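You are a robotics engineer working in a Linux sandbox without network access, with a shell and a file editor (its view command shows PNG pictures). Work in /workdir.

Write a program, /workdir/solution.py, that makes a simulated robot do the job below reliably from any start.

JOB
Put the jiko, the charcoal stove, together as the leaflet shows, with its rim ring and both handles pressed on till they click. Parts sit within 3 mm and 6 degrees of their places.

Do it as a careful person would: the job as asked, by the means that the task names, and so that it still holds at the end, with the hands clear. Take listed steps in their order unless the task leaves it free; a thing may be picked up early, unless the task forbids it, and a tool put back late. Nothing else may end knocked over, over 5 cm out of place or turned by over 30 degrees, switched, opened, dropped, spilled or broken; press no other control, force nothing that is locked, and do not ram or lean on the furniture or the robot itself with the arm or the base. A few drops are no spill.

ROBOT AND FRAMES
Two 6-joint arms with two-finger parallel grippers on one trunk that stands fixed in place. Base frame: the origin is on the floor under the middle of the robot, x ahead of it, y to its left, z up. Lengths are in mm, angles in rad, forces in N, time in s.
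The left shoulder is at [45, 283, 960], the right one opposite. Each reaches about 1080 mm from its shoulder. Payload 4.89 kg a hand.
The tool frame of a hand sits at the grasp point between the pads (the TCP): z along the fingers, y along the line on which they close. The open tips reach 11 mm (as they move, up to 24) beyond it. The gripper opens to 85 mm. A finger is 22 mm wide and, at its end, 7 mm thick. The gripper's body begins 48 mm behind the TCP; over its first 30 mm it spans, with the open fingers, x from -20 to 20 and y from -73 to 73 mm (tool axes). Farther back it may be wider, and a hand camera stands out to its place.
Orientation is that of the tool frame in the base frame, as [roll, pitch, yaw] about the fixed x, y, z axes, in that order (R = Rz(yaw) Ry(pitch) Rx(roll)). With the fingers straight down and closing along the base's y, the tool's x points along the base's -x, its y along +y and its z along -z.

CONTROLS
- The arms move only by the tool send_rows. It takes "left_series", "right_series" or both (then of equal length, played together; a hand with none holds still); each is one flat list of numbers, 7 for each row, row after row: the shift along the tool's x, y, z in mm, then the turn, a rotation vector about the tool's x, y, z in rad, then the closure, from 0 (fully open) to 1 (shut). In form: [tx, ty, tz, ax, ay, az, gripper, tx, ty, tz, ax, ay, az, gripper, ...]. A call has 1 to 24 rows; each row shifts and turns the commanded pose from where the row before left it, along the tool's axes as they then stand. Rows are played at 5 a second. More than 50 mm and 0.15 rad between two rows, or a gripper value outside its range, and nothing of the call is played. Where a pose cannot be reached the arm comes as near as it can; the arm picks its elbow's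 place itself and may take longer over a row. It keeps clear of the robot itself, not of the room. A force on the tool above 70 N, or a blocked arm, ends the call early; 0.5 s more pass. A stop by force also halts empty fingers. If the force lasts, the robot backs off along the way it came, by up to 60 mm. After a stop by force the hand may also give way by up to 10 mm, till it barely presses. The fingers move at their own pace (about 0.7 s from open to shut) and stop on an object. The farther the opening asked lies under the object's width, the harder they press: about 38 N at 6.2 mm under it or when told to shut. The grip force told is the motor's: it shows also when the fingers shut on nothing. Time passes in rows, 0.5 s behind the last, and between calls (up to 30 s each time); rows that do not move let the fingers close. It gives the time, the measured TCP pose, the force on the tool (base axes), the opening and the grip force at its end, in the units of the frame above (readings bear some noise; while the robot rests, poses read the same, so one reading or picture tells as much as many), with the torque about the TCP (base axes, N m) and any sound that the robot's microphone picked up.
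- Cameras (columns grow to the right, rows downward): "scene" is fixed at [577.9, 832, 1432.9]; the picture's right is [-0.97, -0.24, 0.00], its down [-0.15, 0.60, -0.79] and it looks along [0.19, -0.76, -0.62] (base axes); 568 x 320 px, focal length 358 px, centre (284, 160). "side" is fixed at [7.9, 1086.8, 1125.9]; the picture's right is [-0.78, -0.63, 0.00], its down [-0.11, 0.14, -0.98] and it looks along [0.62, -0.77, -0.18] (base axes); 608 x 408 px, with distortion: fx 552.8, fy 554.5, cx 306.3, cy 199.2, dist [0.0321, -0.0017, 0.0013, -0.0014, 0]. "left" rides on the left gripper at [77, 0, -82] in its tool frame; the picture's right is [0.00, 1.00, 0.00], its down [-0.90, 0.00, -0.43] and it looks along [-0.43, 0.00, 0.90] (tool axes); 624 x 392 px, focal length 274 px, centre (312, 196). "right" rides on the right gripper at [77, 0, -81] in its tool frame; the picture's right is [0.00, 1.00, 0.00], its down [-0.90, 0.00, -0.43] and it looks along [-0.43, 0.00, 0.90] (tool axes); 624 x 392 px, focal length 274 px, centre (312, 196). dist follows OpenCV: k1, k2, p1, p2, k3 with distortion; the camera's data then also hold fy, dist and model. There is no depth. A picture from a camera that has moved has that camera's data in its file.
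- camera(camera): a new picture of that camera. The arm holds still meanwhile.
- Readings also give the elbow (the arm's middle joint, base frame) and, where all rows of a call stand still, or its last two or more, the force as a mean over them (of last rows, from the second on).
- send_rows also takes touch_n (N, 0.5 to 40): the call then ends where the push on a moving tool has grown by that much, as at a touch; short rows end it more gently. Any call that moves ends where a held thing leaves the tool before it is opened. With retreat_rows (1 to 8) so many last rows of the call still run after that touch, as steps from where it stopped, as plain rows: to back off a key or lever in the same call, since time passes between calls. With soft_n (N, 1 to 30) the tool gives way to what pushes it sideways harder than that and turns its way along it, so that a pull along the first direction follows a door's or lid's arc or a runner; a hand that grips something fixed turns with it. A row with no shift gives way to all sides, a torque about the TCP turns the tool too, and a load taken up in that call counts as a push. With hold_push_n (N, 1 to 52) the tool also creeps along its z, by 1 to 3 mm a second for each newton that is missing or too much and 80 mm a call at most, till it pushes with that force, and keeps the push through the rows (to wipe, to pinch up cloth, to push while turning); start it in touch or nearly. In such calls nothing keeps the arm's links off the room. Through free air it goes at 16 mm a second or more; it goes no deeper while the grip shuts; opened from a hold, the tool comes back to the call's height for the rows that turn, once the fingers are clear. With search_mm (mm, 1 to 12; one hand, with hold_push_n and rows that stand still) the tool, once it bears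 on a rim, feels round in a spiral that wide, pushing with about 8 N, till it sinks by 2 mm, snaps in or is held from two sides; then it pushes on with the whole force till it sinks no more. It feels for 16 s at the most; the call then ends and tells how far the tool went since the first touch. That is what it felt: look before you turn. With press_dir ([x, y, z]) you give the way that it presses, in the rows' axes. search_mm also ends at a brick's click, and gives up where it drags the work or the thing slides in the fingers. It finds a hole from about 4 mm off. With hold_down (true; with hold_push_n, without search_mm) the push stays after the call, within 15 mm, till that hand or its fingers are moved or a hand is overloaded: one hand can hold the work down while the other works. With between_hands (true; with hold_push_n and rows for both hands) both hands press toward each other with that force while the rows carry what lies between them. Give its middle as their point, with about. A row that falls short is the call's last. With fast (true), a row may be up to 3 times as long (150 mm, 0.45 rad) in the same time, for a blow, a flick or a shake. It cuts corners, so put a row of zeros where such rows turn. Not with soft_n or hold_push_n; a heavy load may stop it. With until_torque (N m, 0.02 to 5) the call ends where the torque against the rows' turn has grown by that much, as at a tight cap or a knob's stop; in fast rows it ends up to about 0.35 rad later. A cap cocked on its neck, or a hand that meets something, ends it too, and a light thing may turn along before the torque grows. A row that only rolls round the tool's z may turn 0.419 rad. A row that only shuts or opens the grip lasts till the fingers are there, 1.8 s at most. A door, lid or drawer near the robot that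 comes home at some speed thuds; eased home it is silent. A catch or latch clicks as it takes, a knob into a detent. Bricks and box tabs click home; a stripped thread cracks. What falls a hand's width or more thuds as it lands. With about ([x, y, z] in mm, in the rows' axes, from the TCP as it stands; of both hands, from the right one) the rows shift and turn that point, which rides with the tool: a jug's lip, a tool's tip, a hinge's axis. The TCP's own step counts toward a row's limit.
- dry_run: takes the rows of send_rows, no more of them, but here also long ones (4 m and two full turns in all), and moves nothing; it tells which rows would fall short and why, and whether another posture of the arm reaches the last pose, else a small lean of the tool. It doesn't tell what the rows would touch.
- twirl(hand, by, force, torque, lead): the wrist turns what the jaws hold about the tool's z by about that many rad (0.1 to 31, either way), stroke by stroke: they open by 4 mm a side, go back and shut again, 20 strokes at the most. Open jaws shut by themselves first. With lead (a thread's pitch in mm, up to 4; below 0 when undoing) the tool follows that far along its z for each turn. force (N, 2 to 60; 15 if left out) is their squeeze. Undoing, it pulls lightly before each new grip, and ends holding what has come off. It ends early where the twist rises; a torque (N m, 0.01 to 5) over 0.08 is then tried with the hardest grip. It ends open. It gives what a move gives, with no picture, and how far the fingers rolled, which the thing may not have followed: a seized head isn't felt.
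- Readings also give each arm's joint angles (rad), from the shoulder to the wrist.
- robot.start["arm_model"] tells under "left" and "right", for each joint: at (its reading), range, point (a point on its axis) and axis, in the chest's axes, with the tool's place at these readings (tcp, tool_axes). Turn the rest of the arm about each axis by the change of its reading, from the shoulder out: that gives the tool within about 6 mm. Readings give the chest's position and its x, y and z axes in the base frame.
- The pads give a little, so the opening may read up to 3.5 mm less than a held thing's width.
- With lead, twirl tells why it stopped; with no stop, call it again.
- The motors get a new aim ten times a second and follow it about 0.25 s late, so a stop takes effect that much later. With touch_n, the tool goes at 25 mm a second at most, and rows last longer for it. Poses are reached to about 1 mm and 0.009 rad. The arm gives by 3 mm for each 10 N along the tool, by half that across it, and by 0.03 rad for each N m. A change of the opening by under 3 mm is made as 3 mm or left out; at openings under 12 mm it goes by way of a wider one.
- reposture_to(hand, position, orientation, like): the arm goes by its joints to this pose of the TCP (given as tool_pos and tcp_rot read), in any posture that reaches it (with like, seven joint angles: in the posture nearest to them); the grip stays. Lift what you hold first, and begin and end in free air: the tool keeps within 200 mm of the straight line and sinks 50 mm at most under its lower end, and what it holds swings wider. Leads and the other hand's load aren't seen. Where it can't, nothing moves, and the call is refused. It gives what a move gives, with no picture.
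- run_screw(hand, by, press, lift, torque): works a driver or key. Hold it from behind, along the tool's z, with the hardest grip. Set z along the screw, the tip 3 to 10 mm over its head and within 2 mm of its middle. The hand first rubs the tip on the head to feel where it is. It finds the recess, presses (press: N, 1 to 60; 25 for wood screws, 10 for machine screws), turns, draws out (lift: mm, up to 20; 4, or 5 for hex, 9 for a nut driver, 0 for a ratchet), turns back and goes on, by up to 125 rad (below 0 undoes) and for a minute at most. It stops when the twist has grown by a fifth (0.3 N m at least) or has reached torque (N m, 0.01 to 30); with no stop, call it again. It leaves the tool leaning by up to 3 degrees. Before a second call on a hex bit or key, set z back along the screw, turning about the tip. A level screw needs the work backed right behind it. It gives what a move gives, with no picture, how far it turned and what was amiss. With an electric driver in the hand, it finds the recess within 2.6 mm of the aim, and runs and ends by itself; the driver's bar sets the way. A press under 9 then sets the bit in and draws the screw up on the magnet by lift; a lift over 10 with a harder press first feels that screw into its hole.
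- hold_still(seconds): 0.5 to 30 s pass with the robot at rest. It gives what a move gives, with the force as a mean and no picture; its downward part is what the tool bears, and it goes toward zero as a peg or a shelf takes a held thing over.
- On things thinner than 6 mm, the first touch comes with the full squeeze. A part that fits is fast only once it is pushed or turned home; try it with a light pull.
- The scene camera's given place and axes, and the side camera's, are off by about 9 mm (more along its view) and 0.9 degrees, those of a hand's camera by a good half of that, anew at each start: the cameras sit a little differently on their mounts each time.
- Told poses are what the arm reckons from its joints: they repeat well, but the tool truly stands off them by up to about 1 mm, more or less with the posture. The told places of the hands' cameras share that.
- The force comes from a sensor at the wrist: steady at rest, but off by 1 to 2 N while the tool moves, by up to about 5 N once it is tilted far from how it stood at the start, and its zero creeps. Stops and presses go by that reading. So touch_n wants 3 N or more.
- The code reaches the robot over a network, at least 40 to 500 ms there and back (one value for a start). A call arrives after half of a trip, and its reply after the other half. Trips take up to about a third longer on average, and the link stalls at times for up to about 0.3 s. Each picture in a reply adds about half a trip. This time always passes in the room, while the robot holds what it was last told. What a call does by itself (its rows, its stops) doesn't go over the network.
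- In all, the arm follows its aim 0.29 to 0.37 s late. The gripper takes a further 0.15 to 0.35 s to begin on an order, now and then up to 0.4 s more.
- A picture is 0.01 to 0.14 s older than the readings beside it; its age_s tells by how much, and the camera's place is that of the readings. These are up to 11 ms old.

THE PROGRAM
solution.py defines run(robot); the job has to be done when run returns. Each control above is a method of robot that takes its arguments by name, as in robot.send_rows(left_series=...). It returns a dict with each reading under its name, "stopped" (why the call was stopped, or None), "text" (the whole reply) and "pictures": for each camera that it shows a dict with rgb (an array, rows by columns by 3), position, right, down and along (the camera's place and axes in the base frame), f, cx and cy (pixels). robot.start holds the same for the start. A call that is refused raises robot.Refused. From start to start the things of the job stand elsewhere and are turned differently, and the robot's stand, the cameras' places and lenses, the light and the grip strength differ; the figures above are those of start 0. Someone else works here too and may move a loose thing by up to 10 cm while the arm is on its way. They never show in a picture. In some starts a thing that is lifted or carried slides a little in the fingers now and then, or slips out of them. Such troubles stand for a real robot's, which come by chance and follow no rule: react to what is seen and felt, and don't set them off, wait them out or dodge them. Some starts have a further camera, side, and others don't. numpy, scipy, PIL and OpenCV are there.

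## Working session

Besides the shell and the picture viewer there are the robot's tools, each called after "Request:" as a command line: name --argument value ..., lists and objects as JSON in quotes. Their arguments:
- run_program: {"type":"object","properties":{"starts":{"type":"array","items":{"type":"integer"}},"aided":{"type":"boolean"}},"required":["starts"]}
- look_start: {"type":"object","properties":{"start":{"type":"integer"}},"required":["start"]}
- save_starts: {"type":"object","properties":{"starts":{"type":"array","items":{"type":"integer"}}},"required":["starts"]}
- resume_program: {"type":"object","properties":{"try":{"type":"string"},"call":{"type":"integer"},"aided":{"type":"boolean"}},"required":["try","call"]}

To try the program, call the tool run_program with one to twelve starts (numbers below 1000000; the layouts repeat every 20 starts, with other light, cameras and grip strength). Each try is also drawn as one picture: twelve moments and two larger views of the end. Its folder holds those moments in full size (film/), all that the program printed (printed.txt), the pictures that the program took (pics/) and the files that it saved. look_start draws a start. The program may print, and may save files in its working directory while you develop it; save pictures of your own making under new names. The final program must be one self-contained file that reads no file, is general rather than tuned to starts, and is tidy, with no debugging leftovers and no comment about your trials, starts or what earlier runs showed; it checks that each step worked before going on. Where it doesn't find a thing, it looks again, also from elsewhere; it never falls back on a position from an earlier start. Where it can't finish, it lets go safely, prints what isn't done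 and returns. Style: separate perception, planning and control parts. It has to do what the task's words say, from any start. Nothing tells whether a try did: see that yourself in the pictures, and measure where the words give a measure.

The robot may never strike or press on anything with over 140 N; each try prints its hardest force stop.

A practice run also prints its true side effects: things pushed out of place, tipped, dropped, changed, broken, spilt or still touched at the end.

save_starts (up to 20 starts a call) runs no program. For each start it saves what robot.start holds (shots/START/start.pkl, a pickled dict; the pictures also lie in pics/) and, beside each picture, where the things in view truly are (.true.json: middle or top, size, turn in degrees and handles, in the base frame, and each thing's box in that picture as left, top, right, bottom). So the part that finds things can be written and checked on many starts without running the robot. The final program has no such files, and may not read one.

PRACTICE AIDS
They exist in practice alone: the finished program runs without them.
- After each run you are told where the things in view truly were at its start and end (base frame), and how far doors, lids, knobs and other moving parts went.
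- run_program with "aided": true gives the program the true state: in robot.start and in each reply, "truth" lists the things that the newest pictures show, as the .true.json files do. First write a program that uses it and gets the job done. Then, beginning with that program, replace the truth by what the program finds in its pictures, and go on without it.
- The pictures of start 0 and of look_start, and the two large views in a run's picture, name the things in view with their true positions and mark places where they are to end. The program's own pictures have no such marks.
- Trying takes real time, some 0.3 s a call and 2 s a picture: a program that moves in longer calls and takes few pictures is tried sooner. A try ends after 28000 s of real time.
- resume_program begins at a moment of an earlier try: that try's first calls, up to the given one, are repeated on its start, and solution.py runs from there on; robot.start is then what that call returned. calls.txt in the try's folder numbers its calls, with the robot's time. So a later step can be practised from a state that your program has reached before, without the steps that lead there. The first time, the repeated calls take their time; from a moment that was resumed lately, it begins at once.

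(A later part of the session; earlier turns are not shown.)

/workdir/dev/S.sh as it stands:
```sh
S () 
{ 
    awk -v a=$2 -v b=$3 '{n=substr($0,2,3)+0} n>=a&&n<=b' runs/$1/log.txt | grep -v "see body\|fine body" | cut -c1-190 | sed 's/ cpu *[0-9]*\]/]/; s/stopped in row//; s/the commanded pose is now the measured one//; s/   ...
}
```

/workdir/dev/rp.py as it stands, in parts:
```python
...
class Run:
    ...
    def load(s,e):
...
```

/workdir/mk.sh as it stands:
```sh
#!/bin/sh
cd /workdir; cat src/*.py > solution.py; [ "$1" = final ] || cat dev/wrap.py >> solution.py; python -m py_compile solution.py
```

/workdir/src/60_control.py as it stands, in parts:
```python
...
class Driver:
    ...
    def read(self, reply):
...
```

```bash
cd /workdir && cat > /tmp/eq.py <<'E'
import sys
which=sys.argv[1]
exec(open(f'/workdir/dev/{which}.py').read())
r=Run('018_start262')
for e in r.log[:1]+r.log[1::9]:
    w,a,ps=r.load(e); res=getattr(w,e['name'])(*a)
    print(e['call'],e['name'],res,np.round(sum(np.abs(t.pose).sum() for t in w.things),3))
E
(python /tmp/eq.py rp > /tmp/pn.txt 2>&1 & python /tmp/eq.py rp_old > /tmp/po.txt 2>&1; wait); diff /tmp/pn.txt /tmp/po.txt; cat /tmp/pn.txt
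```

```text
26 read_scene None 22382.296
26 look_for None 22382.995
66 track True 21758.051
95 locate True 21787.551
117 refine None 21643.147
146 track True 21506.601
165 refine None 21581.402
190 track True 21495.124
220 track True 21281.269
250 refine None 21278.803
278 track True 21506.873
298 refine None 21568.523
325 track True 21496.332
355 track True 21463.305
375 refine None 21418.542
415 refine None 21327.954
438 refine None 20891.699
474 refine None 21054.497
502 refine None 21018.559
```

```bash
cd /workdir && ./mk.sh final && cp solution.py bak/final_a.py && tail -22 solution.py && grep -c "pickle\|truth\|glob" solution.py
```

```text
        return trouble

    def leave(self, arm):
        if arm.load is not None:
            self.set_down(arm)
        self.park(arm)

    def run(self):
        steps = [("finding the parts", self.read_scene), ("standing the body within reach", self.stand_body),
                 *((f"fitting the {seat.name}", functools.partial(self.fill, seat)) for seat in SEATS),
                 ("the last look", self.review)]
        for number, (_, step) in enumerate(steps):
            trouble = self.attempt(step)
            if trouble:
                print(f"Not done: {', '.join(name for name, _ in steps[number:])}. Last setback: {trouble}.")
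                break
        for arm in sorted(self.arms, key=lambda arm: arm.load is None):
            self.attempt(self.leave, arm)


def run(robot):
    Job(robot).run()
0
```

Request:
run_program --starts '[272,273,274,275,276,277,278,279,280,281,282,283]'

```text
start 272: the program ran to its end; ended at 1056 s after 502 calls; force stops 0; side effects: none; picture: runs/020_start272/film.png
truly, at the start (base frame, mm): jiko body middle [866.0, -88.0, 799.0], turned -91.0 degrees; ash pan middle [814.0, -578.0, 764.0], turned -31.0 degrees; clay liner middle [818.0, -345.0, 786.0], turned -92.0 degrees; iron grate middle [632.0, -298.0, 764.0], turned 79.0 degrees; pot rest middle [678.0, 298.0, 781.0], turned -91.0 degrees; pot rest middle [676.0, 211.0, 781.0], turned -91.0 degrees; pot rest middle [674.0, 124.0, 781.0], turned -91.0 degrees; rim ring middle [806.0, 173.0, 763.0], turned 175.0 degrees; wooden handle middle [657.0, -519.0, 754.0], turned 88.0 degrees; wooden handle middle [726.0, -480.0, 756.0], turned 74.0 degrees; liner board middle [766.0, -388.0, 756.0], turned -92.0 degrees; rim board middle [796.0, 212.0, 756.0], turned -91.0 degrees
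truly, at the end (base frame, mm): jiko body middle [806.0, -61.0, 799.0], turned -91.0 degrees; ash pan middle [747.0, -61.0, 765.0], turned -91.0 degrees; clay liner middle [800.0, -60.0, 837.0], turned -57.0 degrees; iron grate middle [800.0, -62.0, 827.0], turned 99.0 degrees; pot rest middle [756.0, -134.0, 861.0], turned -121.0 degrees; pot rest middle [759.0, 14.0, 861.0], turned 121.0 degrees; pot rest middle [884.0, -62.0, 861.0], turned -1.0 degrees; rim ring middle [799.0, -61.0, 864.0], turned 176.0 degrees; wooden handle middle [801.0, 67.0, 844.0], turned -91.0 degrees; wooden handle middle [798.0, -189.0, 844.0], turned 90.0 degrees; liner board middle [766.0, -388.0, 756.0], turned -92.0 degrees

start 273: the program ran to its end; ended at 874 s after 445 calls; force stops 0; side effects: none; picture: runs/020_start273/film.png
truly, at the start (base frame, mm): jiko body middle [863.0, -25.0, 799.0], turned -99.0 degrees; ash pan middle [719.0, -530.0, 759.0], turned 93.0 degrees; clay liner middle [830.0, -285.0, 786.0], turned -90.0 degrees; iron grate middle [638.0, -144.0, 760.0], turned -125.0 degrees; pot rest middle [658.0, 378.0, 781.0], turned -90.0 degrees; pot rest middle [658.0, 291.0, 781.0], turned -90.0 degrees; pot rest middle [659.0, 204.0, 781.0], turned -90.0 degrees; rim ring middle [829.0, 375.0, 763.0], turned -59.0 degrees; wooden handle middle [675.0, -360.0, 782.0], turned -90.0 degrees; wooden handle middle [728.0, -425.0, 774.0], turned 84.0 degrees; rim board middle [778.0, 295.0, 756.0], turned -90.0 degrees; liner board middle [780.0, -330.0, 756.0], turned -90.0 degrees
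truly, at the end (base frame, mm): jiko body middle [805.0, 0.0, 799.0], turned -91.0 degrees; ash pan middle [745.0, 1.0, 765.0], turned -91.0 degrees; clay liner middle [799.0, 1.0, 837.0], turned -65.0 degrees; iron grate middle [798.0, 0.0, 827.0], turned -122.0 degrees; pot rest middle [755.0, -73.0, 861.0], turned -121.0 degrees; pot rest middle [757.0, 74.0, 861.0], turned 119.0 degrees; pot rest middle [884.0, -1.0, 861.0], turned 0.0 degrees; rim ring middle [798.0, 0.0, 864.0], turned -62.0 degrees; wooden handle middle [797.0, -128.0, 844.0], turned -91.0 degrees; wooden handle middle [799.0, 128.0, 844.0], turned 89.0 degrees; liner board middle [780.0, -330.0, 756.0], turned -90.0 degrees; rim board middle [778.0, 295.0, 756.0], turned -90.0 degrees

start 274: the program ran to its end; ended at 1175 s after 483 calls; force stops 0; side effects: none; picture: runs/020_start274/film.png
truly, at the start (base frame, mm): jiko body middle [827.0, 30.0, 799.0], turned 98.0 degrees; ash pan middle [853.0, -461.0, 765.0], turned -179.0 degrees; clay liner middle [880.0, -235.0, 786.0], turned -90.0 degrees; iron grate middle [730.0, -205.0, 764.0], turned -90.0 degrees; pot rest middle [724.0, 444.0, 781.0], turned -93.0 degrees; pot rest middle [719.0, 357.0, 781.0], turned -93.0 degrees; pot rest middle [714.0, 270.0, 781.0], turned -93.0 degrees; rim ring middle [866.0, 403.0, 763.0], turned 0.0 degrees; wooden handle middle [744.0, -475.0, 747.0], turned 56.0 degrees; wooden handle middle [706.0, -300.0, 780.0], turned 90.0 degrees; rim board middle [839.0, 353.0, 756.0], turned -93.0 degrees; liner board middle [830.0, -280.0, 756.0], turned -90.0 degrees
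truly, at the end (base frame, mm): jiko body middle [854.0, 42.0, 799.0], turned -91.0 degrees; ash pan middle [795.0, 42.0, 765.0], turned -91.0 degrees; clay liner middle [848.0, 41.0, 837.0], turned -59.0 degrees; iron grate middle [848.0, 42.0, 827.0], turned -75.0 degrees; pot rest middle [804.0, -31.0, 861.0], turned -120.0 degrees; pot rest middle [806.0, 116.0, 861.0], turned 120.0 degrees; pot rest middle [932.0, 41.0, 861.0], turned -1.0 degrees; rim ring middle [848.0, 42.0, 864.0], turned -24.0 degrees; wooden handle middle [849.0, 170.0, 844.0], turned -91.0 degrees; wooden handle middle [846.0, -86.0, 844.0], turned 89.0 degrees; rim board middle [839.0, 353.0, 756.0], turned -93.0 degrees

start 275: the program ran to its end; ended at 1314 s after 676 calls; force stops 0; side effects: none; picture: runs/020_start275/film.png
truly, at the start (base frame, mm): jiko body middle [800.0, -14.0, 799.0], turned -18.0 degrees; ash pan middle [712.0, -508.0, 765.0], turned -170.0 degrees; clay liner middle [858.0, -285.0, 786.0], turned 170.0 degrees; iron grate middle [638.0, -254.0, 764.0], turned -139.0 degrees; pot rest middle [673.0, 386.0, 781.0], turned -94.0 degrees; pot rest middle [668.0, 299.0, 781.0], turned -94.0 degrees; pot rest middle [662.0, 213.0, 781.0], turned -94.0 degrees; rim ring middle [834.0, 360.0, 763.0], turned 161.0 degrees; wooden handle middle [675.0, -360.0, 782.0], turned -90.0 degrees; wooden handle middle [794.0, -519.0, 747.0], turned -20.0 degrees; liner board middle [780.0, -330.0, 756.0], turned -90.0 degrees
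truly, at the end (base frame, mm): jiko body middle [801.0, 0.0, 799.0], turned -89.0 degrees; ash pan middle [741.0, 0.0, 765.0], turned -89.0 degrees; clay liner middle [795.0, 1.0, 837.0], turned -165.0 degrees; iron grate middle [794.0, -1.0, 827.0], turned -128.0 degrees; pot rest middle [673.0, 386.0, 780.0], turned -94.0 degrees; pot rest middle [668.0, 300.0, 780.0], turned -94.0 degrees; pot rest middle [662.0, 213.0, 780.0], turned -94.0 degrees; rim ring middle [794.0, 0.0, 865.0], turned -179.0 degrees; wooden handle middle [675.0, -360.0, 782.0], turned -90.0 degrees; wooden handle middle [794.0, -519.0, 747.0], turned -20.0 degrees; liner board middle [780.0, -330.0, 756.0], turned -90.0 degrees
Not done: fitting the rim ring, fitting the back pot rest, fitting the left pot rest, fitting the right pot rest, fitting the right handle, fitting the left handle, the last look. Last setback: the rim ring is not in its place.

start 276: the program ran to its end; ended at 916 s after 455 calls; force stops 0; side effects: none; picture: runs/020_start276/film.png
truly, at the start (base frame, mm): jiko body middle [925.0, 30.0, 799.0], turned -90.0 degrees; ash pan middle [860.0, -367.0, 768.0], turned -87.0 degrees; clay liner middle [873.0, -219.0, 786.0], turned -87.0 degrees; iron grate middle [679.0, -167.0, 764.0], turned -155.0 degrees; pot rest middle [698.0, 417.0, 781.0], turned -85.0 degrees; pot rest middle [705.0, 330.0, 781.0], turned -85.0 degrees; pot rest middle [713.0, 243.0, 781.0], turned -85.0 degrees; rim ring middle [866.0, 321.0, 763.0], turned -148.0 degrees; wooden handle middle [896.0, -473.0, 747.0], turned 32.0 degrees; wooden handle middle [714.0, -402.0, 756.0], turned 27.0 degrees; rim board middle [825.0, 344.0, 756.0], turned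 -85.0 degrees; liner board middle [826.0, -267.0, 756.0], turned -87.0 degrees
truly, at the end (base frame, mm): jiko body middle [853.0, 59.0, 799.0], turned -90.0 degrees; ash pan middle [793.0, 59.0, 765.0], turned -90.0 degrees; clay liner middle [847.0, 59.0, 837.0], turned -56.0 degrees; iron grate middle [846.0, 60.0, 827.0], turned -154.0 degrees; pot rest middle [803.0, -14.0, 861.0], turned -120.0 degrees; pot rest middle [804.0, 133.0, 861.0], turned 120.0 degrees; pot rest middle [932.0, 60.0, 861.0], turned -1.0 degrees; rim ring middle [846.0, 59.0, 864.0], turned -156.0 degrees; wooden handle middle [847.0, 187.0, 844.0], turned 90.0 degrees; wooden handle middle [846.0, -69.0, 844.0], turned 90.0 degrees; rim board middle [824.0, 344.0, 756.0], turned -85.0 degrees

start 277: the program ran to its end; ended at 986 s after 514 calls; force stops 0; side effects: none; picture: runs/020_start277/film.png
truly, at the start (base frame, mm): jiko body middle [879.0, -103.0, 799.0], turned -90.0 degrees; ash pan middle [830.0, -545.0, 768.0], turned -91.0 degrees; clay liner middle [860.0, -392.0, 786.0], turned 82.0 degrees; iron grate middle [667.0, -272.0, 761.0], turned -158.0 degrees; pot rest middle [648.0, 281.0, 781.0], turned -90.0 degrees; pot rest middle [648.0, 194.0, 781.0], turned -90.0 degrees; pot rest middle [647.0, 107.0, 781.0], turned -90.0 degrees; rim ring middle [807.0, 230.0, 763.0], turned 33.0 degrees; wooden handle middle [630.0, -489.0, 755.0], turned -7.0 degrees; wooden handle middle [664.0, -591.0, 752.0], turned 81.0 degrees; rim board middle [768.0, 197.0, 756.0], turned -90.0 degrees; liner board middle [784.0, -444.0, 756.0], turned -91.0 degrees
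truly, at the end (base frame, mm): jiko body middle [807.0, -95.0, 799.0], turned -91.0 degrees; ash pan middle [748.0, -95.0, 765.0], turned -91.0 degrees; clay liner middle [799.0, -95.0, 837.0], turned 115.0 degrees; iron grate middle [801.0, -95.0, 827.0], turned -144.0 degrees; pot rest middle [756.0, -167.0, 861.0], turned -120.0 degrees; pot rest middle [760.0, -20.0, 861.0], turned 119.0 degrees; pot rest middle [886.0, -96.0, 861.0], turned -1.0 degrees; rim ring middle [801.0, -95.0, 864.0], turned -11.0 degrees; wooden handle middle [798.0, -223.0, 844.0], turned -90.0 degrees; wooden handle middle [803.0, 33.0, 844.0], turned 89.0 degrees; liner board middle [784.0, -444.0, 756.0], turned -91.0 degrees

start 278: the program ran to its end; ended at 884 s after 435 calls; force stops 0; side effects: none; picture: runs/020_start278/film.png
truly, at the start (base frame, mm): jiko body middle [802.0, -23.0, 799.0], turned -18.0 degrees; ash pan middle [820.0, -481.0, 767.0], turned -161.0 degrees; clay liner middle [832.0, -288.0, 786.0], turned -88.0 degrees; iron grate middle [681.0, -263.0, 764.0], turned -88.0 degrees; pot rest middle [677.0, 386.0, 781.0], turned -93.0 degrees; pot rest middle [673.0, 299.0, 781.0], turned -93.0 degrees; pot rest middle [668.0, 212.0, 781.0], turned -93.0 degrees; rim ring middle [831.0, 323.0, 763.0], turned -14.0 degrees; wooden handle middle [657.0, -510.0, 747.0], turned -108.0 degrees; wooden handle middle [647.0, -416.0, 756.0], turned 81.0 degrees; liner board middle [783.0, -335.0, 756.0], turned -88.0 degrees; rim board middle [793.0, 296.0, 756.0], turned -93.0 degrees; green plug middle [998.0, -485.0, 746.0], turned -77.0 degrees; green plug middle [998.0, -523.0, 746.0], turned -79.0 degrees
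truly, at the end (base frame, mm): jiko body middle [806.0, -2.0, 799.0], turned -89.0 degrees; ash pan middle [747.0, -5.0, 765.0], turned -89.0 degrees; clay liner middle [800.0, -2.0, 837.0], turned -53.0 degrees; iron grate middle [799.0, -3.0, 827.0], turned -70.0 degrees; pot rest middle [758.0, -77.0, 861.0], turned -119.0 degrees; pot rest middle [755.0, 70.0, 861.0], turned 121.0 degrees; pot rest middle [884.0, -1.0, 861.0], turned 1.0 degrees; rim ring middle [799.0, -3.0, 864.0], turned -29.0 degrees; wooden handle middle [796.0, 125.0, 844.0], turned 91.0 degrees; wooden handle middle [802.0, -131.0, 844.0], turned 91.0 degrees; liner board middle [783.0, -335.0, 756.0], turned -88.0 degrees

start 279: the program ran to its end; ended at 950 s after 441 calls; force stops 0; side effects: none; picture: runs/020_start279/film.png
truly, at the start (base frame, mm): jiko body middle [942.0, -77.0, 799.0], turned -88.0 degrees; ash pan middle [877.0, -478.0, 768.0], turned -91.0 degrees; clay liner middle [880.0, -335.0, 786.0], turned -90.0 degrees; iron grate middle [683.0, -210.0, 761.0], turned -133.0 degrees; pot rest middle [705.0, 326.0, 781.0], turned -84.0 degrees; pot rest middle [714.0, 239.0, 781.0], turned -84.0 degrees; pot rest middle [723.0, 153.0, 781.0], turned -84.0 degrees; rim ring middle [862.0, 282.0, 763.0], turned -163.0 degrees; wooden handle middle [712.0, -574.0, 747.0], turned -141.0 degrees; wooden handle middle [825.0, -530.0, 768.0], turned -88.0 degrees; liner board middle [830.0, -380.0, 756.0], turned -90.0 degrees; rim board middle [833.0, 255.0, 756.0], turned -84.0 degrees
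truly, at the end (base frame, mm): jiko body middle [854.0, -39.0, 799.0], turned -91.0 degrees; ash pan middle [794.0, -38.0, 765.0], turned -91.0 degrees; clay liner middle [848.0, -39.0, 837.0], turned -54.0 degrees; iron grate middle [847.0, -40.0, 827.0], turned -120.0 degrees; pot rest middle [803.0, -112.0, 861.0], turned -121.0 degrees; pot rest middle [805.0, 35.0, 861.0], turned 119.0 degrees; pot rest middle [932.0, -40.0, 861.0], turned -1.0 degrees; rim ring middle [847.0, -39.0, 864.0], turned -174.0 degrees; wooden handle middle [849.0, 89.0, 844.0], turned 89.0 degrees; wooden handle middle [845.0, -167.0, 844.0], turned -90.0 degrees; liner board middle [830.0, -380.0, 756.0], turned -90.0 degrees

start 280: the program ran to its end; ended at 1306 s after 646 calls; force stops 0; side effects: none; picture: runs/020_start280/film.png
truly, at the start (base frame, mm): jiko body middle [911.0, 14.0, 799.0], turned -89.0 degrees; ash pan middle [718.0, -479.0, 759.0], turned -65.0 degrees; clay liner middle [880.0, -235.0, 786.0], turned -90.0 degrees; iron grate middle [690.0, -181.0, 764.0], turned -5.0 degrees; pot rest middle [709.0, 440.0, 781.0], turned -89.0 degrees; pot rest middle [711.0, 353.0, 781.0], turned -89.0 degrees; pot rest middle [712.0, 266.0, 781.0], turned -89.0 degrees; rim ring middle [872.0, 321.0, 763.0], turned 108.0 degrees; wooden handle middle [889.0, -379.0, 756.0], turned 81.0 degrees; wooden handle middle [862.0, -475.0, 747.0], turned -7.0 degrees
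truly, at the end (base frame, mm): jiko body middle [852.0, 40.0, 799.0], turned -90.0 degrees; ash pan middle [793.0, 41.0, 765.0], turned -90.0 degrees; clay liner middle [846.0, 40.0, 837.0], turned -58.0 degrees; iron grate middle [846.0, 40.0, 827.0], turned 1.0 degrees; pot rest middle [803.0, -33.0, 861.0], turned -120.0 degrees; pot rest middle [804.0, 114.0, 861.0], turned 120.0 degrees; pot rest middle [930.0, 40.0, 861.0], turned -1.0 degrees; rim ring middle [846.0, 40.0, 864.0], turned 89.0 degrees; wooden handle middle [845.0, -88.0, 844.0], turned 90.0 degrees; wooden handle middle [846.0, 168.0, 844.0], turned -90.0 degrees; rim board middle [831.0, 358.0, 756.0], turned -89.0 degrees

start 281: the program ran to its end; ended at 864 s after 448 calls; force stops 0; side effects: none; picture: runs/020_start281/film.png
truly, at the start (base frame, mm): jiko body middle [776.0, 44.0, 799.0], turned -97.0 degrees; ash pan middle [850.0, -442.0, 766.0], turned -160.0 degrees; clay liner middle [817.0, -228.0, 786.0], turned -85.0 degrees; iron grate middle [665.0, -211.0, 764.0], turned -85.0 degrees; pot rest middle [651.0, 431.0, 781.0], turned -83.0 degrees; pot rest middle [661.0, 344.0, 781.0], turned -83.0 degrees; pot rest middle [671.0, 258.0, 781.0], turned -83.0 degrees; rim ring middle [789.0, 420.0, 763.0], turned 0.0 degrees; wooden handle middle [629.0, -308.0, 756.0], turned 110.0 degrees; wooden handle middle [719.0, -381.0, 756.0], turned -70.0 degrees; rim board middle [780.0, 362.0, 756.0], turned -83.0 degrees; liner board middle [771.0, -278.0, 756.0], turned -85.0 degrees
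truly, at the end (base frame, mm): jiko body middle [776.0, 44.0, 799.0], turned -97.0 degrees; ash pan middle [717.0, 51.0, 765.0], turned -97.0 degrees; clay liner middle [769.0, 45.0, 837.0], turned -55.0 degrees; iron grate middle [770.0, 44.0, 827.0], turned -67.0 degrees; pot rest middle [718.0, -23.0, 861.0], turned -127.0 degrees; pot rest middle [735.0, 123.0, 861.0], turned 113.0 degrees; pot rest middle [854.0, 35.0, 861.0], turned -7.0 degrees; rim ring middle [769.0, 45.0, 864.0], turned -4.0 degrees; wooden handle middle [754.0, -82.0, 844.0], turned 84.0 degrees; wooden handle middle [784.0, 172.0, 844.0], turned 84.0 degrees; rim board middle [780.0, 362.0, 756.0], turned -83.0 degrees

start 282: the program ran to its end; ended at 1054 s after 466 calls; force stops 0; side effects: none; picture: runs/020_start282/film.png
truly, at the start (base frame, mm): jiko body middle [910.0, -50.0, 799.0], turned -87.0 degrees; ash pan middle [878.0, -478.0, 768.0], turned -91.0 degrees; clay liner middle [880.0, -335.0, 786.0], turned -90.0 degrees; iron grate middle [686.0, -274.0, 764.0], turned 169.0 degrees; pot rest middle [719.0, 344.0, 781.0], turned -93.0 degrees; pot rest middle [714.0, 257.0, 781.0], turned -93.0 degrees; pot rest middle [709.0, 171.0, 781.0], turned -93.0 degrees; rim ring middle [875.0, 325.0, 763.0], turned 24.0 degrees; wooden handle middle [744.0, -529.0, 754.0], turned 131.0 degrees; wooden handle middle [826.0, -542.0, 752.0], turned 92.0 degrees; rim board middle [834.0, 253.0, 756.0], turned -93.0 degrees
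truly, at the end (base frame, mm): jiko body middle [853.0, -39.0, 799.0], turned -91.0 degrees; ash pan middle [794.0, -40.0, 765.0], turned -91.0 degrees; clay liner middle [846.0, -39.0, 837.0], turned -65.0 degrees; iron grate middle [846.0, -39.0, 827.0], turned -159.0 degrees; pot rest middle [803.0, -112.0, 861.0], turned -121.0 degrees; pot rest middle [805.0, 35.0, 861.0], turned 119.0 degrees; pot rest middle [931.0, -40.0, 861.0], turned -1.0 degrees; rim ring middle [846.0, -39.0, 864.0], turned -12.0 degrees; wooden handle middle [845.0, -167.0, 844.0], turned -91.0 degrees; wooden handle middle [847.0, 89.0, 844.0], turned 89.0 degrees; liner board middle [830.0, -380.0, 756.0], turned -90.0 degrees

start 283: the program ran to its end; ended at 1060 s after 492 calls; force stops 0; side effects: none; picture: runs/020_start283/film.png
truly, at the start (base frame, mm): jiko body middle [875.0, -73.0, 799.0], turned -90.0 degrees; ash pan middle [845.0, -528.0, 767.0], turned 70.0 degrees; clay liner middle [850.0, -349.0, 786.0], turned 94.0 degrees; iron grate middle [680.0, -305.0, 764.0], turned -90.0 degrees; pot rest middle [644.0, 344.0, 781.0], turned -84.0 degrees; pot rest middle [653.0, 258.0, 781.0], turned -84.0 degrees; pot rest middle [663.0, 171.0, 781.0], turned -84.0 degrees; rim ring middle [821.0, 297.0, 763.0], turned 44.0 degrees; wooden handle middle [645.0, -441.0, 756.0], turned 148.0 degrees; wooden handle middle [672.0, -571.0, 747.0], turned 4.0 degrees; liner board middle [780.0, -380.0, 756.0], turned -90.0 degrees; rim board middle [772.0, 275.0, 756.0], turned -84.0 degrees
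truly, at the end (base frame, mm): jiko body middle [804.0, -21.0, 799.0], turned -91.0 degrees; ash pan middle [745.0, -21.0, 765.0], turned -91.0 degrees; clay liner middle [798.0, -21.0, 837.0], turned 126.0 degrees; iron grate middle [798.0, -22.0, 827.0], turned -63.0 degrees; pot rest middle [754.0, -94.0, 861.0], turned -120.0 degrees; pot rest middle [756.0, 53.0, 861.0], turned 120.0 degrees; pot rest middle [883.0, -22.0, 861.0], turned -1.0 degrees; rim ring middle [798.0, -21.0, 864.0], turned 8.0 degrees; wooden handle middle [796.0, -149.0, 844.0], turned 89.0 degrees; wooden handle middle [799.0, 107.0, 844.0], turned -91.0 degrees; liner board middle [780.0, -380.0, 756.0], turned -90.0 degrees
```

View /workdir/runs/020_start275/film.png

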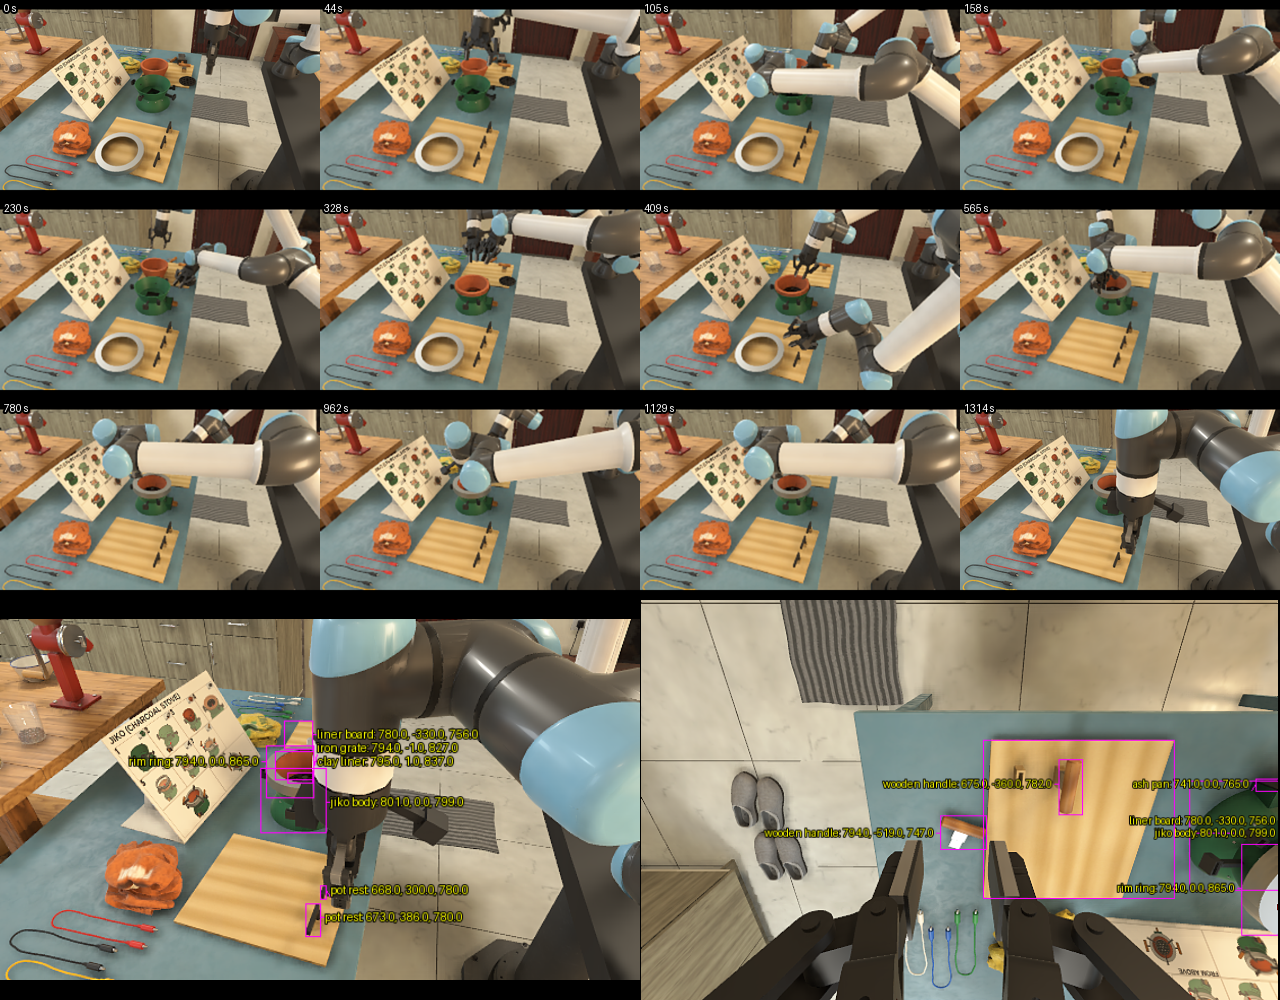

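```bash
cd /workdir; ls runs/020_start275 | head -20; ls runs/020_start275/pics | wc -l; sed -n 150,260p runs/020_start275/calls.txt | cut -c1-160
```

```text
calls.txt
film
film.png
pics
printed.txt
solution.py
492
150 331.3 s send_rows
151 331.4 s camera
152 335.0 s send_rows
153 335.1 s camera
154 339.6 s send_rows
155 339.8 s camera
156 343.5 s send_rows
157 343.7 s camera
158 345.6 s send_rows
159 351.3 s send_rows
160 355.5 s send_rows
161 355.7 s camera
162 358.1 s send_rows
163 359.3 s send_rows
164 360.5 s send_rows
165 362.8 s send_rows
166 365.0 s send_rows
167 367.8 s send_rows
168 367.9 s camera
169 372.7 s send_rows
170 375.7 s send_rows
171 375.9 s camera
172 376.1 s camera
173 378.3 s send_rows
174 379.5 s send_rows
175 380.9 s send_rows
176 381.0 s camera
177 381.2 s camera
178 385.6 s send_rows
179 385.8 s camera
180 390.1 s send_rows
181 391.3 s send_rows
182 392.6 s send_rows
183 394.6 s send_rows
184 396.4 s send_rows
185 398.2 s send_rows
186 401.6 s send_rows
187 401.7 s camera
188 402.0 s camera
189 404.8 s send_rows
190 404.9 s camera
191 409.1 s send_rows
192 409.2 s camera
193 412.7 s send_rows
194 412.9 s camera
195 418.3 s send_rows
196 422.5 s send_rows
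197 422.7 s camera
198 425.3 s send_rows
199 426.5 s send_rows
200 427.9 s send_rows
201 429.1 s send_rows
202 431.3 s send_rows
203 433.5 s send_rows
204 436.3 s send_rows
205 436.5 s camera
206 441.1 s send_rows
207 445.8 s send_rows
208 450.5 s send_rows
209 450.7 s camera
210 450.9 s camera
211 454.3 s send_rows
212 455.5 s send_rows
213 456.7 s send_rows
214 457.9 s send_rows
215 458.1 s camera
216 458.3 s camera
217 461.2 s send_rows
218 461.3 s camera
219 463.4 s send_rows
220 464.7 s send_rows
221 465.9 s send_rows
222 468.1 s send_rows
223 469.9 s send_rows
224 471.9 s send_rows
225 475.3 s send_rows
226 475.5 s camera
227 475.7 s camera
228 477.8 s send_rows
229 478.0 s camera
230 481.7 s send_rows
231 481.9 s camera
232 488.0 s send_rows
233 489.2 s send_rows
234 489.3 s camera
235 494.6 s send_rows
236 494.8 s camera
237 505.0 s send_rows
238 505.2 s camera
239 508.8 s send_rows
240 508.9 s camera
241 512.9 s send_rows
242 513.1 s camera
243 515.5 s send_rows
244 515.6 s camera
245 519.6 s send_rows
246 519.8 s camera
247 525.9 s send_rows
248 526.0 s camera
249 528.6 s send_rows
250 529.9 s send_rows
251 531.1 s send_rows
252 532.3 s send_rows
253 534.5 s send_rows
254 536.5 s send_rows
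255 538.4 s send_rows
256 538.5 s camera
257 541.0 s send_rows
258 546.7 s send_rows
259 546.8 s camera
260 547.0 s camera
```

```bash
cd /workdir && ./mk.sh && echo built
```

```text
built
```

Request:
run_program --starts '[275,280]' --aided true

```text
start 275: the program ran to its end; ended at 1018 s after 481 calls; force stops 0; side effects: none; picture: runs/021_start275/film.png
truly, at the start (base frame, mm): jiko body middle [800.0, -14.0, 799.0], turned -18.0 degrees; ash pan middle [712.0, -508.0, 765.0], turned -170.0 degrees; clay liner middle [858.0, -285.0, 786.0], turned 170.0 degrees; iron grate middle [638.0, -254.0, 764.0], turned -139.0 degrees; pot rest middle [673.0, 386.0, 781.0], turned -94.0 degrees; pot rest middle [668.0, 299.0, 781.0], turned -94.0 degrees; pot rest middle [662.0, 213.0, 781.0], turned -94.0 degrees; rim ring middle [834.0, 360.0, 763.0], turned 161.0 degrees; wooden handle middle [675.0, -360.0, 782.0], turned -90.0 degrees; wooden handle middle [794.0, -519.0, 747.0], turned -20.0 degrees; liner board middle [780.0, -330.0, 756.0], turned -90.0 degrees
truly, at the end (base frame, mm): jiko body middle [804.0, 3.0, 799.0], turned -89.0 degrees; ash pan middle [744.0, 2.0, 765.0], turned -90.0 degrees; clay liner middle [798.0, 3.0, 837.0], turned -161.0 degrees; iron grate middle [797.0, 4.0, 827.0], turned -115.0 degrees; pot rest middle [756.0, -71.0, 861.0], turned -119.0 degrees; pot rest middle [754.0, 76.0, 861.0], turned 120.0 degrees; pot rest middle [882.0, 4.0, 861.0], turned 1.0 degrees; rim ring middle [797.0, 3.0, 864.0], turned 124.0 degrees; wooden handle middle [799.0, -125.0, 844.0], turned -89.0 degrees; wooden handle middle [796.0, 131.0, 844.0], turned -90.0 degrees; liner board middle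 [780.0, -330.0, 756.0], turned -90.0 degrees

start 280: the program ran to its end; ended at 1055 s after 525 calls; force stops 0; side effects: none; picture: runs/021_start280/film.png
truly, at the start (base frame, mm): jiko body middle [911.0, 14.0, 799.0], turned -89.0 degrees; ash pan middle [718.0, -479.0, 759.0], turned -65.0 degrees; clay liner middle [880.0, -235.0, 786.0], turned -90.0 degrees; iron grate middle [690.0, -181.0, 764.0], turned -5.0 degrees; pot rest middle [709.0, 440.0, 781.0], turned -89.0 degrees; pot rest middle [711.0, 353.0, 781.0], turned -89.0 degrees; pot rest middle [712.0, 266.0, 781.0], turned -89.0 degrees; rim ring middle [872.0, 321.0, 763.0], turned 108.0 degrees; wooden handle middle [889.0, -379.0, 756.0], turned 81.0 degrees; wooden handle middle [862.0, -475.0, 747.0], turned -7.0 degrees
truly, at the end (base frame, mm): jiko body middle [853.0, 41.0, 799.0], turned -90.0 degrees; ash pan middle [794.0, 40.0, 765.0], turned -90.0 degrees; clay liner middle [848.0, 41.0, 837.0], turned -55.0 degrees; iron grate middle [848.0, 40.0, 827.0], turned -44.0 degrees; pot rest middle [804.0, -33.0, 861.0], turned -121.0 degrees; pot rest middle [805.0, 114.0, 861.0], turned 120.0 degrees; pot rest middle [932.0, 41.0, 861.0], turned 0.0 degrees; rim ring middle [846.0, 41.0, 864.0], turned 93.0 degrees; wooden handle middle [846.0, -87.0, 844.0], turned 90.0 degrees; wooden handle middle [847.0, 169.0, 844.0], turned -90.0 degrees; rim board middle [831.0, 358.0, 756.0], turned -89.0 degrees
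478 the pot rest is not in its place
```

```bash
cd /workdir && . dev/S.sh; grep -n "SEAT" runs/021_start275/log.txt | cut -c1-170; echo; grep -n "SEAT" runs/021_start280/log.txt | cut -c1-170; echo; S 021_start280 455 500
```

```text
53:[103   226s cpu  35]     fine ash pan   moved 1.7mm 0.2d err [-1.8  0.7  1.8] yaw 0 tilt 0/0 SEAT 1.7mm 0.6d [-0.6 -1.   1.3]
78:[142   304s cpu  41]     fine clay liner moved 3.0mm 0.1d err [2.8 1.  1.4] yaw 0 tilt 0/0 SEAT 2.6mm 0.1d [-1.3  2.3  0.3]
84:[155   331s cpu  48]     fine clay liner moved 0.8mm 0.1d err [ 1.  -0.1  2.5] yaw 0 tilt 0/0 SEAT 1.6mm 0.2d [-0.5  0.6  1.4]
109:[194   406s cpu  52]     fine grate     moved 3.9mm 2.6d err [1.9 2.3 0.1] yaw 0 tilt 2/0 SEAT 3.7mm 2.0d [-2.8  2.3 -0.2]
134:[232   478s cpu  58]     fine rim ring  moved 2.2mm 1.3d err [0.3 1.3 2.3] yaw 0 tilt 0/0 SEAT 2.3mm 0.3d [-0.9  0.4  2.1]
144:[258   550s cpu  61]     fine rim ring  moved 1.2mm 0.0d err [1.5 0.3 1.9] yaw 0 tilt 0/0 SEAT 0.8mm 0.3d [-0.3  0.3  0.7]
169:[293   625s cpu  64]     fine pot rest  moved 1.4mm 0.5d err [1.4 0.2 0.7] yaw -0 tilt 0/0 SEAT 0.6mm 0.2d [0.4 0.2 0.4]
194:[327   690s cpu  67]     fine pot rest  moved 1.9mm 0.2d err [1.5 0.7 1. ] yaw 0 tilt 0/0 SEAT 0.9mm 0.3d [-0.6  0.3  0.6]
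219:[365   767s cpu  71]     fine pot rest  moved 3.3mm 0.4d err [1.5 0.8 1.5] yaw -0 tilt 0/0 SEAT 2.0mm 0.5d [-1.3  0.9  1.1]
249:[409   865s cpu  74]     fine handle    moved 2.3mm 0.2d err [0.  0.6 1.5] yaw -0 tilt 1/0 SEAT 1.5mm 0.6d [-1.2  0.4  0.7]
286:[469   983s cpu  79]     fine handle    moved 1.4mm 0.2d err [ 0.1  0.9 -0. ] yaw -180 tilt 0/0 SEAT 0.9mm 0.6d [-0.2  0.  -0.9]
291:[477  1000s cpu  82]     fine ash pan   moved 1.3mm 0.4d err [-1.3  1.9  0.8] yaw 1 tilt 1/0 SEAT 1.2mm 0.7d [-0.8 -0.8  0.3]
295:[477  1000s cpu  82]     fine pot rest  moved 1.4mm 0.3d err [-0.   0.4  0.8] yaw 0 tilt 0/0 SEAT 0.9mm 0.6d [ 0.4 -0.6  0.5]
299:[477  1000s cpu  83]     fine pot rest  moved 1.3mm 0.1d err [-0.5  0.8  0.5] yaw 1 tilt 1/0 SEAT 0.7mm 0.7d [-0.1 -0.7  0.2]
303:[477  1000s cpu  84]     fine pot rest  moved 1.4mm 0.3d err [0.1 0.8 0.2] yaw -0 tilt 2/0 SEAT 0.2mm 1.5d [-0.2  0.1 -0.1]

51:[ 85   180s cpu  25]     fine ash pan   moved 2.7mm 0.2d err [-0.7 -3.3  0.3] yaw -0 tilt 0/0 SEAT 2.9mm 0.2d [1.7 0.3 2.4]
57:[100   219s cpu  31]     fine ash pan   moved 0.7mm 0.2d err [-1.  -2.7 -0.2] yaw -0 tilt 0/0 SEAT 2.2mm 0.3d [ 1.  -0.5  1.9]
82:[137   292s cpu  37]     fine clay liner moved 1.9mm 0.4d err [ 2.  -1.8 -0.9] yaw 0 tilt 0/0 SEAT 2.0mm 0.2d [0.2 1.9 0.6]
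107:[176   369s cpu  41]     fine grate     moved 3.6mm 1.3d err [ 1.6 -1.8 -2. ] yaw 0 tilt 1/0 SEAT 2.1mm 0.8d [1.5 1.3 0.3]
132:[209   432s cpu  47]     fine rim ring  moved 1.1mm 1.2d err [ 0.1 -0.8 -0.6] yaw 0 tilt 0/0 SEAT 1.9mm 0.4d [ 0.5 -0.3  1.8]
143:[231   478s cpu  50]     fine rim ring  moved 0.9mm 0.5d err [ 1.9 -0.9 -0.7] yaw 0 tilt 0/0 SEAT 0.8mm 0.3d [0.  0.2 0.7]
168:[270   552s cpu  54]     fine pot rest  moved 0.6mm 0.2d err [ 1.2 -1.1 -1.6] yaw -0 tilt 0/0 SEAT 0.6mm 0.2d [ 0.  -0.   0.6]
193:[309   626s cpu  58]     fine pot rest  moved 2.8mm 0.4d err [ 0.5 -0.8 -1.3] yaw -0 tilt 0/0 SEAT 1.4mm 0.3d [0.6 0.8 0.9]
218:[342   693s cpu  62]     fine pot rest  moved 2.9mm 0.2d err [ 0.2 -2.5 -1.8] yaw -0 tilt 0/0 SEAT 1.2mm 0.2d [0.9 0.7 0.4]
246:[387   778s cpu  66]     fine handle    moved 3.2mm 3.1d err [ 0.8 -3.9  0.5] yaw -0 tilt 4/0 SEAT 2.5mm 3.8d [0.9 0.7 2.3]
252:[400   808s cpu  72]     fine handle    moved 1.4mm 0.4d err [-0.6  0.2 -0.7] yaw -0 tilt 1/0 SEAT 1.2mm 0.6d [-0.4  0.3  1.1]
286:[452   907s cpu  76]     fine handle    moved 0.8mm 0.1d err [-0.2 -2.1 -1.7] yaw 179 tilt 0/0 SEAT 0.6mm 0.3d [ 0.3 -0.6  0.1]
291:[460   926s cpu  79]     fine ash pan   moved 0.8mm 0.1d err [-1.6 -3.4 -0.2] yaw -0 tilt 1/0 SEAT 2.4mm 0.5d [ 1.5 -0.3  1.8]
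295:[460   926s cpu  80]     fine pot rest  moved 1.2mm 0.1d err [-0.  -2.7  0.9] yaw -1 tilt 0/0 SEAT 3.2mm 0.6d [-0.2 -0.8  3.1]
301:[464   931s cpu  81]     fine pot rest  moved 1.6mm 1.3d err [ 0.5 -2.8  2.7] yaw -1 tilt 1/0 SEAT 5.0mm 1.1d [ 0.1 -0.8  4.9]
307:[478   962s cpu  87]     fine pot rest  moved 1.2mm 0.1d err [ 1.  -3.8  0.5] yaw -0 tilt 0/0 SEAT 2.9mm 0.4d [ 0.7 -0.7  2.7]
314:[486   979s cpu  90]     fine ash pan   moved 0.7mm 0.2d err [ 0.1 -2.8 -0.2] yaw -0 tilt 1/0 SEAT 2.2mm 0.7d [1.1 0.2 1.9]
339:[523  1045s cpu  93]     fine pot rest  moved 0.8mm 0.2d err [ 0.6 -1.2 -1.4] yaw -1 tilt 1/0 SEAT 1.0mm 0.7d [0.  0.6 0.8]
343:[523  1045s cpu  93]     fine pot rest  moved 0.5mm 0.1d err [ 1.5 -2.2 -0. ] yaw -0 tilt 1/0 SEAT 2.3mm 0.9d [0.1 0.6 2.3]
347:[523  1045s cpu  94]     fine pot rest  moved 0.5mm 0.1d err [ 1.3 -2.6 -0. ] yaw 0 tilt 1/0 SEAT 2.3mm 0.9d [0.2 0.3 2.2]

[460 926s] see ash pan 101/0.87 moved 0.5mm 0.1d err [-1.1 -2.8 -0.1] yaw -0 tilt 0/0
[460 926s] fine ash pan moved 0.8mm 0.1d err [-1.6 -3.4 -0.2] yaw -0 tilt 1/0 SEAT 2.4mm 0.5d [ 1.5 -0.3 1.8]
[460 926s] see pot rest 28/0.73 80/0.87 moved 3.2mm 0.5d err [ 0.5 -1.8 1.4] yaw -1 tilt 0/0
[460 926s] fine pot rest moved 1.2mm 0.1d err [-0. -2.7 0.9] yaw -1 tilt 0/0 SEAT 3.2mm 0.6d [-0.2 -0.8 3.1]
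[460 926s] fill ======== pot rest 4
[460 926s] check 
[464 931s] see pot rest 113/0.88 moved 0.5mm 0.8d err [ 0.6 -2.1 1.2] yaw -0 tilt 0/0
[464 931s] fine pot rest moved 1.6mm 1.3d err [ 0.5 -2.8 2.7] yaw -1 tilt 1/0 SEAT 5.0mm 1.1d [ 0.1 -0.8 4.9]
[464 931s] find_body 
[478 962s] see pot rest 126/0.93 moved 2.8mm 0.7d err [ 0.9 -2.8 -0.2] yaw -0 tilt 1/0
[478 962s] fine pot rest moved 1.2mm 0.1d err [ 1. -3.8 0.5] yaw -0 tilt 0/0 SEAT 2.9mm 0.4d [ 0.7 -0.7 2.7]
[478 962s] SETBACK the pot rest is not in its place
[478 962s] recover 
[478 962s] review 
[486 979s] see ash pan 104/0.92 moved 0.3mm 0.1d err [-0.5 -3.2 -0. ] yaw -0 tilt 1/0
[486 979s] fine ash pan moved 0.7mm 0.2d err [ 0.1 -2.8 -0.2] yaw -0 tilt 1/0 SEAT 2.2mm 0.7d [1.1 0.2 1.9]
[486 979s] fill ======== pot rest 4
[490 987s] see pot rest 96/0.93 moved 0.4mm 1.1d err [ 1.2 -4.1 0.6] yaw 0 tilt 1/0
[490 987s] close_in pot rest w8 pt[ 1.5 0. 56. ] l [951.5 36.8 899. ] lean 31 slack 0.41
[495 1001s] see pot rest 40/0.95 moved 3.5mm 1.6d err [ 1.1 -1.1 -1.3] yaw -0 tilt 1/0
[495 1001s] fine pot rest moved 1.4mm 0.2d err [ 0.6 -5. -0.3] yaw -0 tilt 1/0 
[500 1010s] widths [8.2] [array([-0.1, 2.7, 0.8])]
```

```bash
cd /workdir && sed -n 1,30p runs/021_start275/log.txt | cut -c1-170; python - <<'E'
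import pickle,numpy as np,glob
np.set_printoptions(precision=2,suppress=True)
for d in ('021_start275','021_start280','018_start260','018_start265'):
    s=pickle.load(open(sorted(glob.glob(f'/workdir/runs/{d}/state_*.pkl'))[0],'rb'))
    print(d,s['table'],[a['mount'][:3,3] for a in s['arms']],[a['table_colour'] for a in s['arms']])
E
```

```text
[  2     0s cpu   0]   read_scene 
[  2     0s cpu   0]   survey 
[ 26    44s cpu   6]     found body       1689/0.87 err [1.2 4.6 1.9] yaw -0 tilt 0/0
[ 26    44s cpu   7]     found clay liner 836/0.88 err [-1.  -0.9  1.2] yaw 0 tilt 0/0
[ 26    44s cpu   8]     found grate      237/0.90 err [-2.  -0.7 -1.9] yaw 0 tilt 0/0
[ 26    44s cpu   9]     found rim ring   665/0.90 err [0.8 0.5 1.2] yaw 0 tilt 0/0
[ 26    44s cpu  11]     found liner board 592/0.90 err [-1.4 -1.5  1. ] yaw -0 tilt 0/0
[ 26    44s cpu  11]     found rim board  935/0.95 err [0.1 1.1 1.2] yaw 0 tilt 0/0
[ 26    44s cpu  14]     found ash pan    333/0.85 err [-1.4  0.9  2.6] yaw 0 tilt 4/4
[ 26    44s cpu  23]     found pot rest   113/0.88 err [ 0.7  0.3 -0.4] yaw 0 tilt 2/1
[ 26    44s cpu  23]     found pot rest   93/0.91 err [1.  1.3 0. ] yaw 0 tilt 1/1
[ 26    44s cpu  23]     found pot rest   66/0.80 err [0.2 1.4 0.3] yaw 0 tilt 1/1
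[ 26    44s cpu  24]     found handle     80/0.81 err [-1.6 -0.3  1.5] yaw 177 tilt 80/81
[ 26    44s cpu  24]     found handle     79/0.85 err [-1.1 -0.1  1.6] yaw -0 tilt 0/0
[ 26    44s cpu  25]   stand_body ========
[ 26    44s cpu  25]   close_in body w3 pt[-56.2  67.  107.8] l [760.5  64.4 860.9] lean 26 slack 0.94 | w3 pt[ 56.2 -67.  107.8] r [ 831.8 -105.9  861.4] lean 21 slack 0
[ 31    78s cpu  25]     see body       645/0.81 moved 0.5mm 0.1d err [0.1 0.1 1.1] yaw -0 tilt 0/0
[ 31    78s cpu  25]     fine body      moved 0.9mm 0.0d err [0.7 0.7 1.1] yaw -0 tilt 0/0 
[ 39    93s cpu  25]     widths [4.8, 4.4] [array([-0.2, -0.9,  0.3]), array([-0.4, -0.1, -0.1])]
[ 41   100s cpu  25]   let_go l [864.6  65.1 861.5] F[ 2.9  6.9 -7.9] w4.8 r [726.4 -60.7 866.5] F[-0.1 -2.6  4.8] w4.4
[ 46   108s cpu  26]     see body       703/0.83 moved 1.6mm 0.3d err [ 0.5 -0.   1.1] yaw -0 tilt 0/0
[ 46   108s cpu  26]   fill ======== ash pan 0
[ 51   118s cpu  30]     see ash pan    184/0.70 185/0.74 moved 2.2mm 0.3d err [-0.9 -0.   0.7] yaw 0 tilt 4/4
[ 51   118s cpu  30]   close_in ash pan w52 pt[ 0. 45. 14.] r [ 710.  -502.2  774.9] lean 4 slack 0.83
[ 54   128s cpu  30]     see ash pan    170/0.93 moved 1.2mm 0.6d err [-0.4  0.4  1.7] yaw 0 tilt 4/4
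[ 54   128s cpu  30]     fine ash pan   moved 1.3mm 0.6d err [-0.3  0.4  1.8] yaw 0 tilt 4/4 
[ 59   138s cpu  30]     widths [51.6] [array([-0.1, -0.1, -0.5])]
[ 61   140s cpu  31]     see ash pan    109/0.87 moved 0.4mm 0.3d err [-0.5  0.9  1.5] yaw 0 tilt 4/4
[ 61   140s cpu  31]   hand_over 
[ 62   143s cpu  31]   close_in ash pan w14 pt[  0. -18.  19.] l [ 690.4 -277.3  886.4] lean 42 slack 0.53
021_start275 741.1304730601006 [array([ 73.22,   0.8 , -74.55]), array([ 80.21,   2.69, -88.58])] [array([120., 142., 137.]), array([104., 121., 117.])]
021_start280 738.5421257216871 [array([ 82.14,   2.38, -81.42]), array([ 80.75,  -3.76, -82.31])] [array([ 97., 118., 118.]), array([161., 191., 191.])]
018_start260 741.5494982406701 [array([ 73.71,   1.12, -78.48]), array([ 79.95,   2.45, -85.41])] [array([ 91., 112., 112.]), array([ 97., 116., 113.])]
018_start265 740.1584761655782 [array([ 72.3 ,  -2.22, -80.91]), array([ 73.58,   5.08, -76.46])] [array([ 97., 110., 101.]), array([ 94., 111., 105.])]
```

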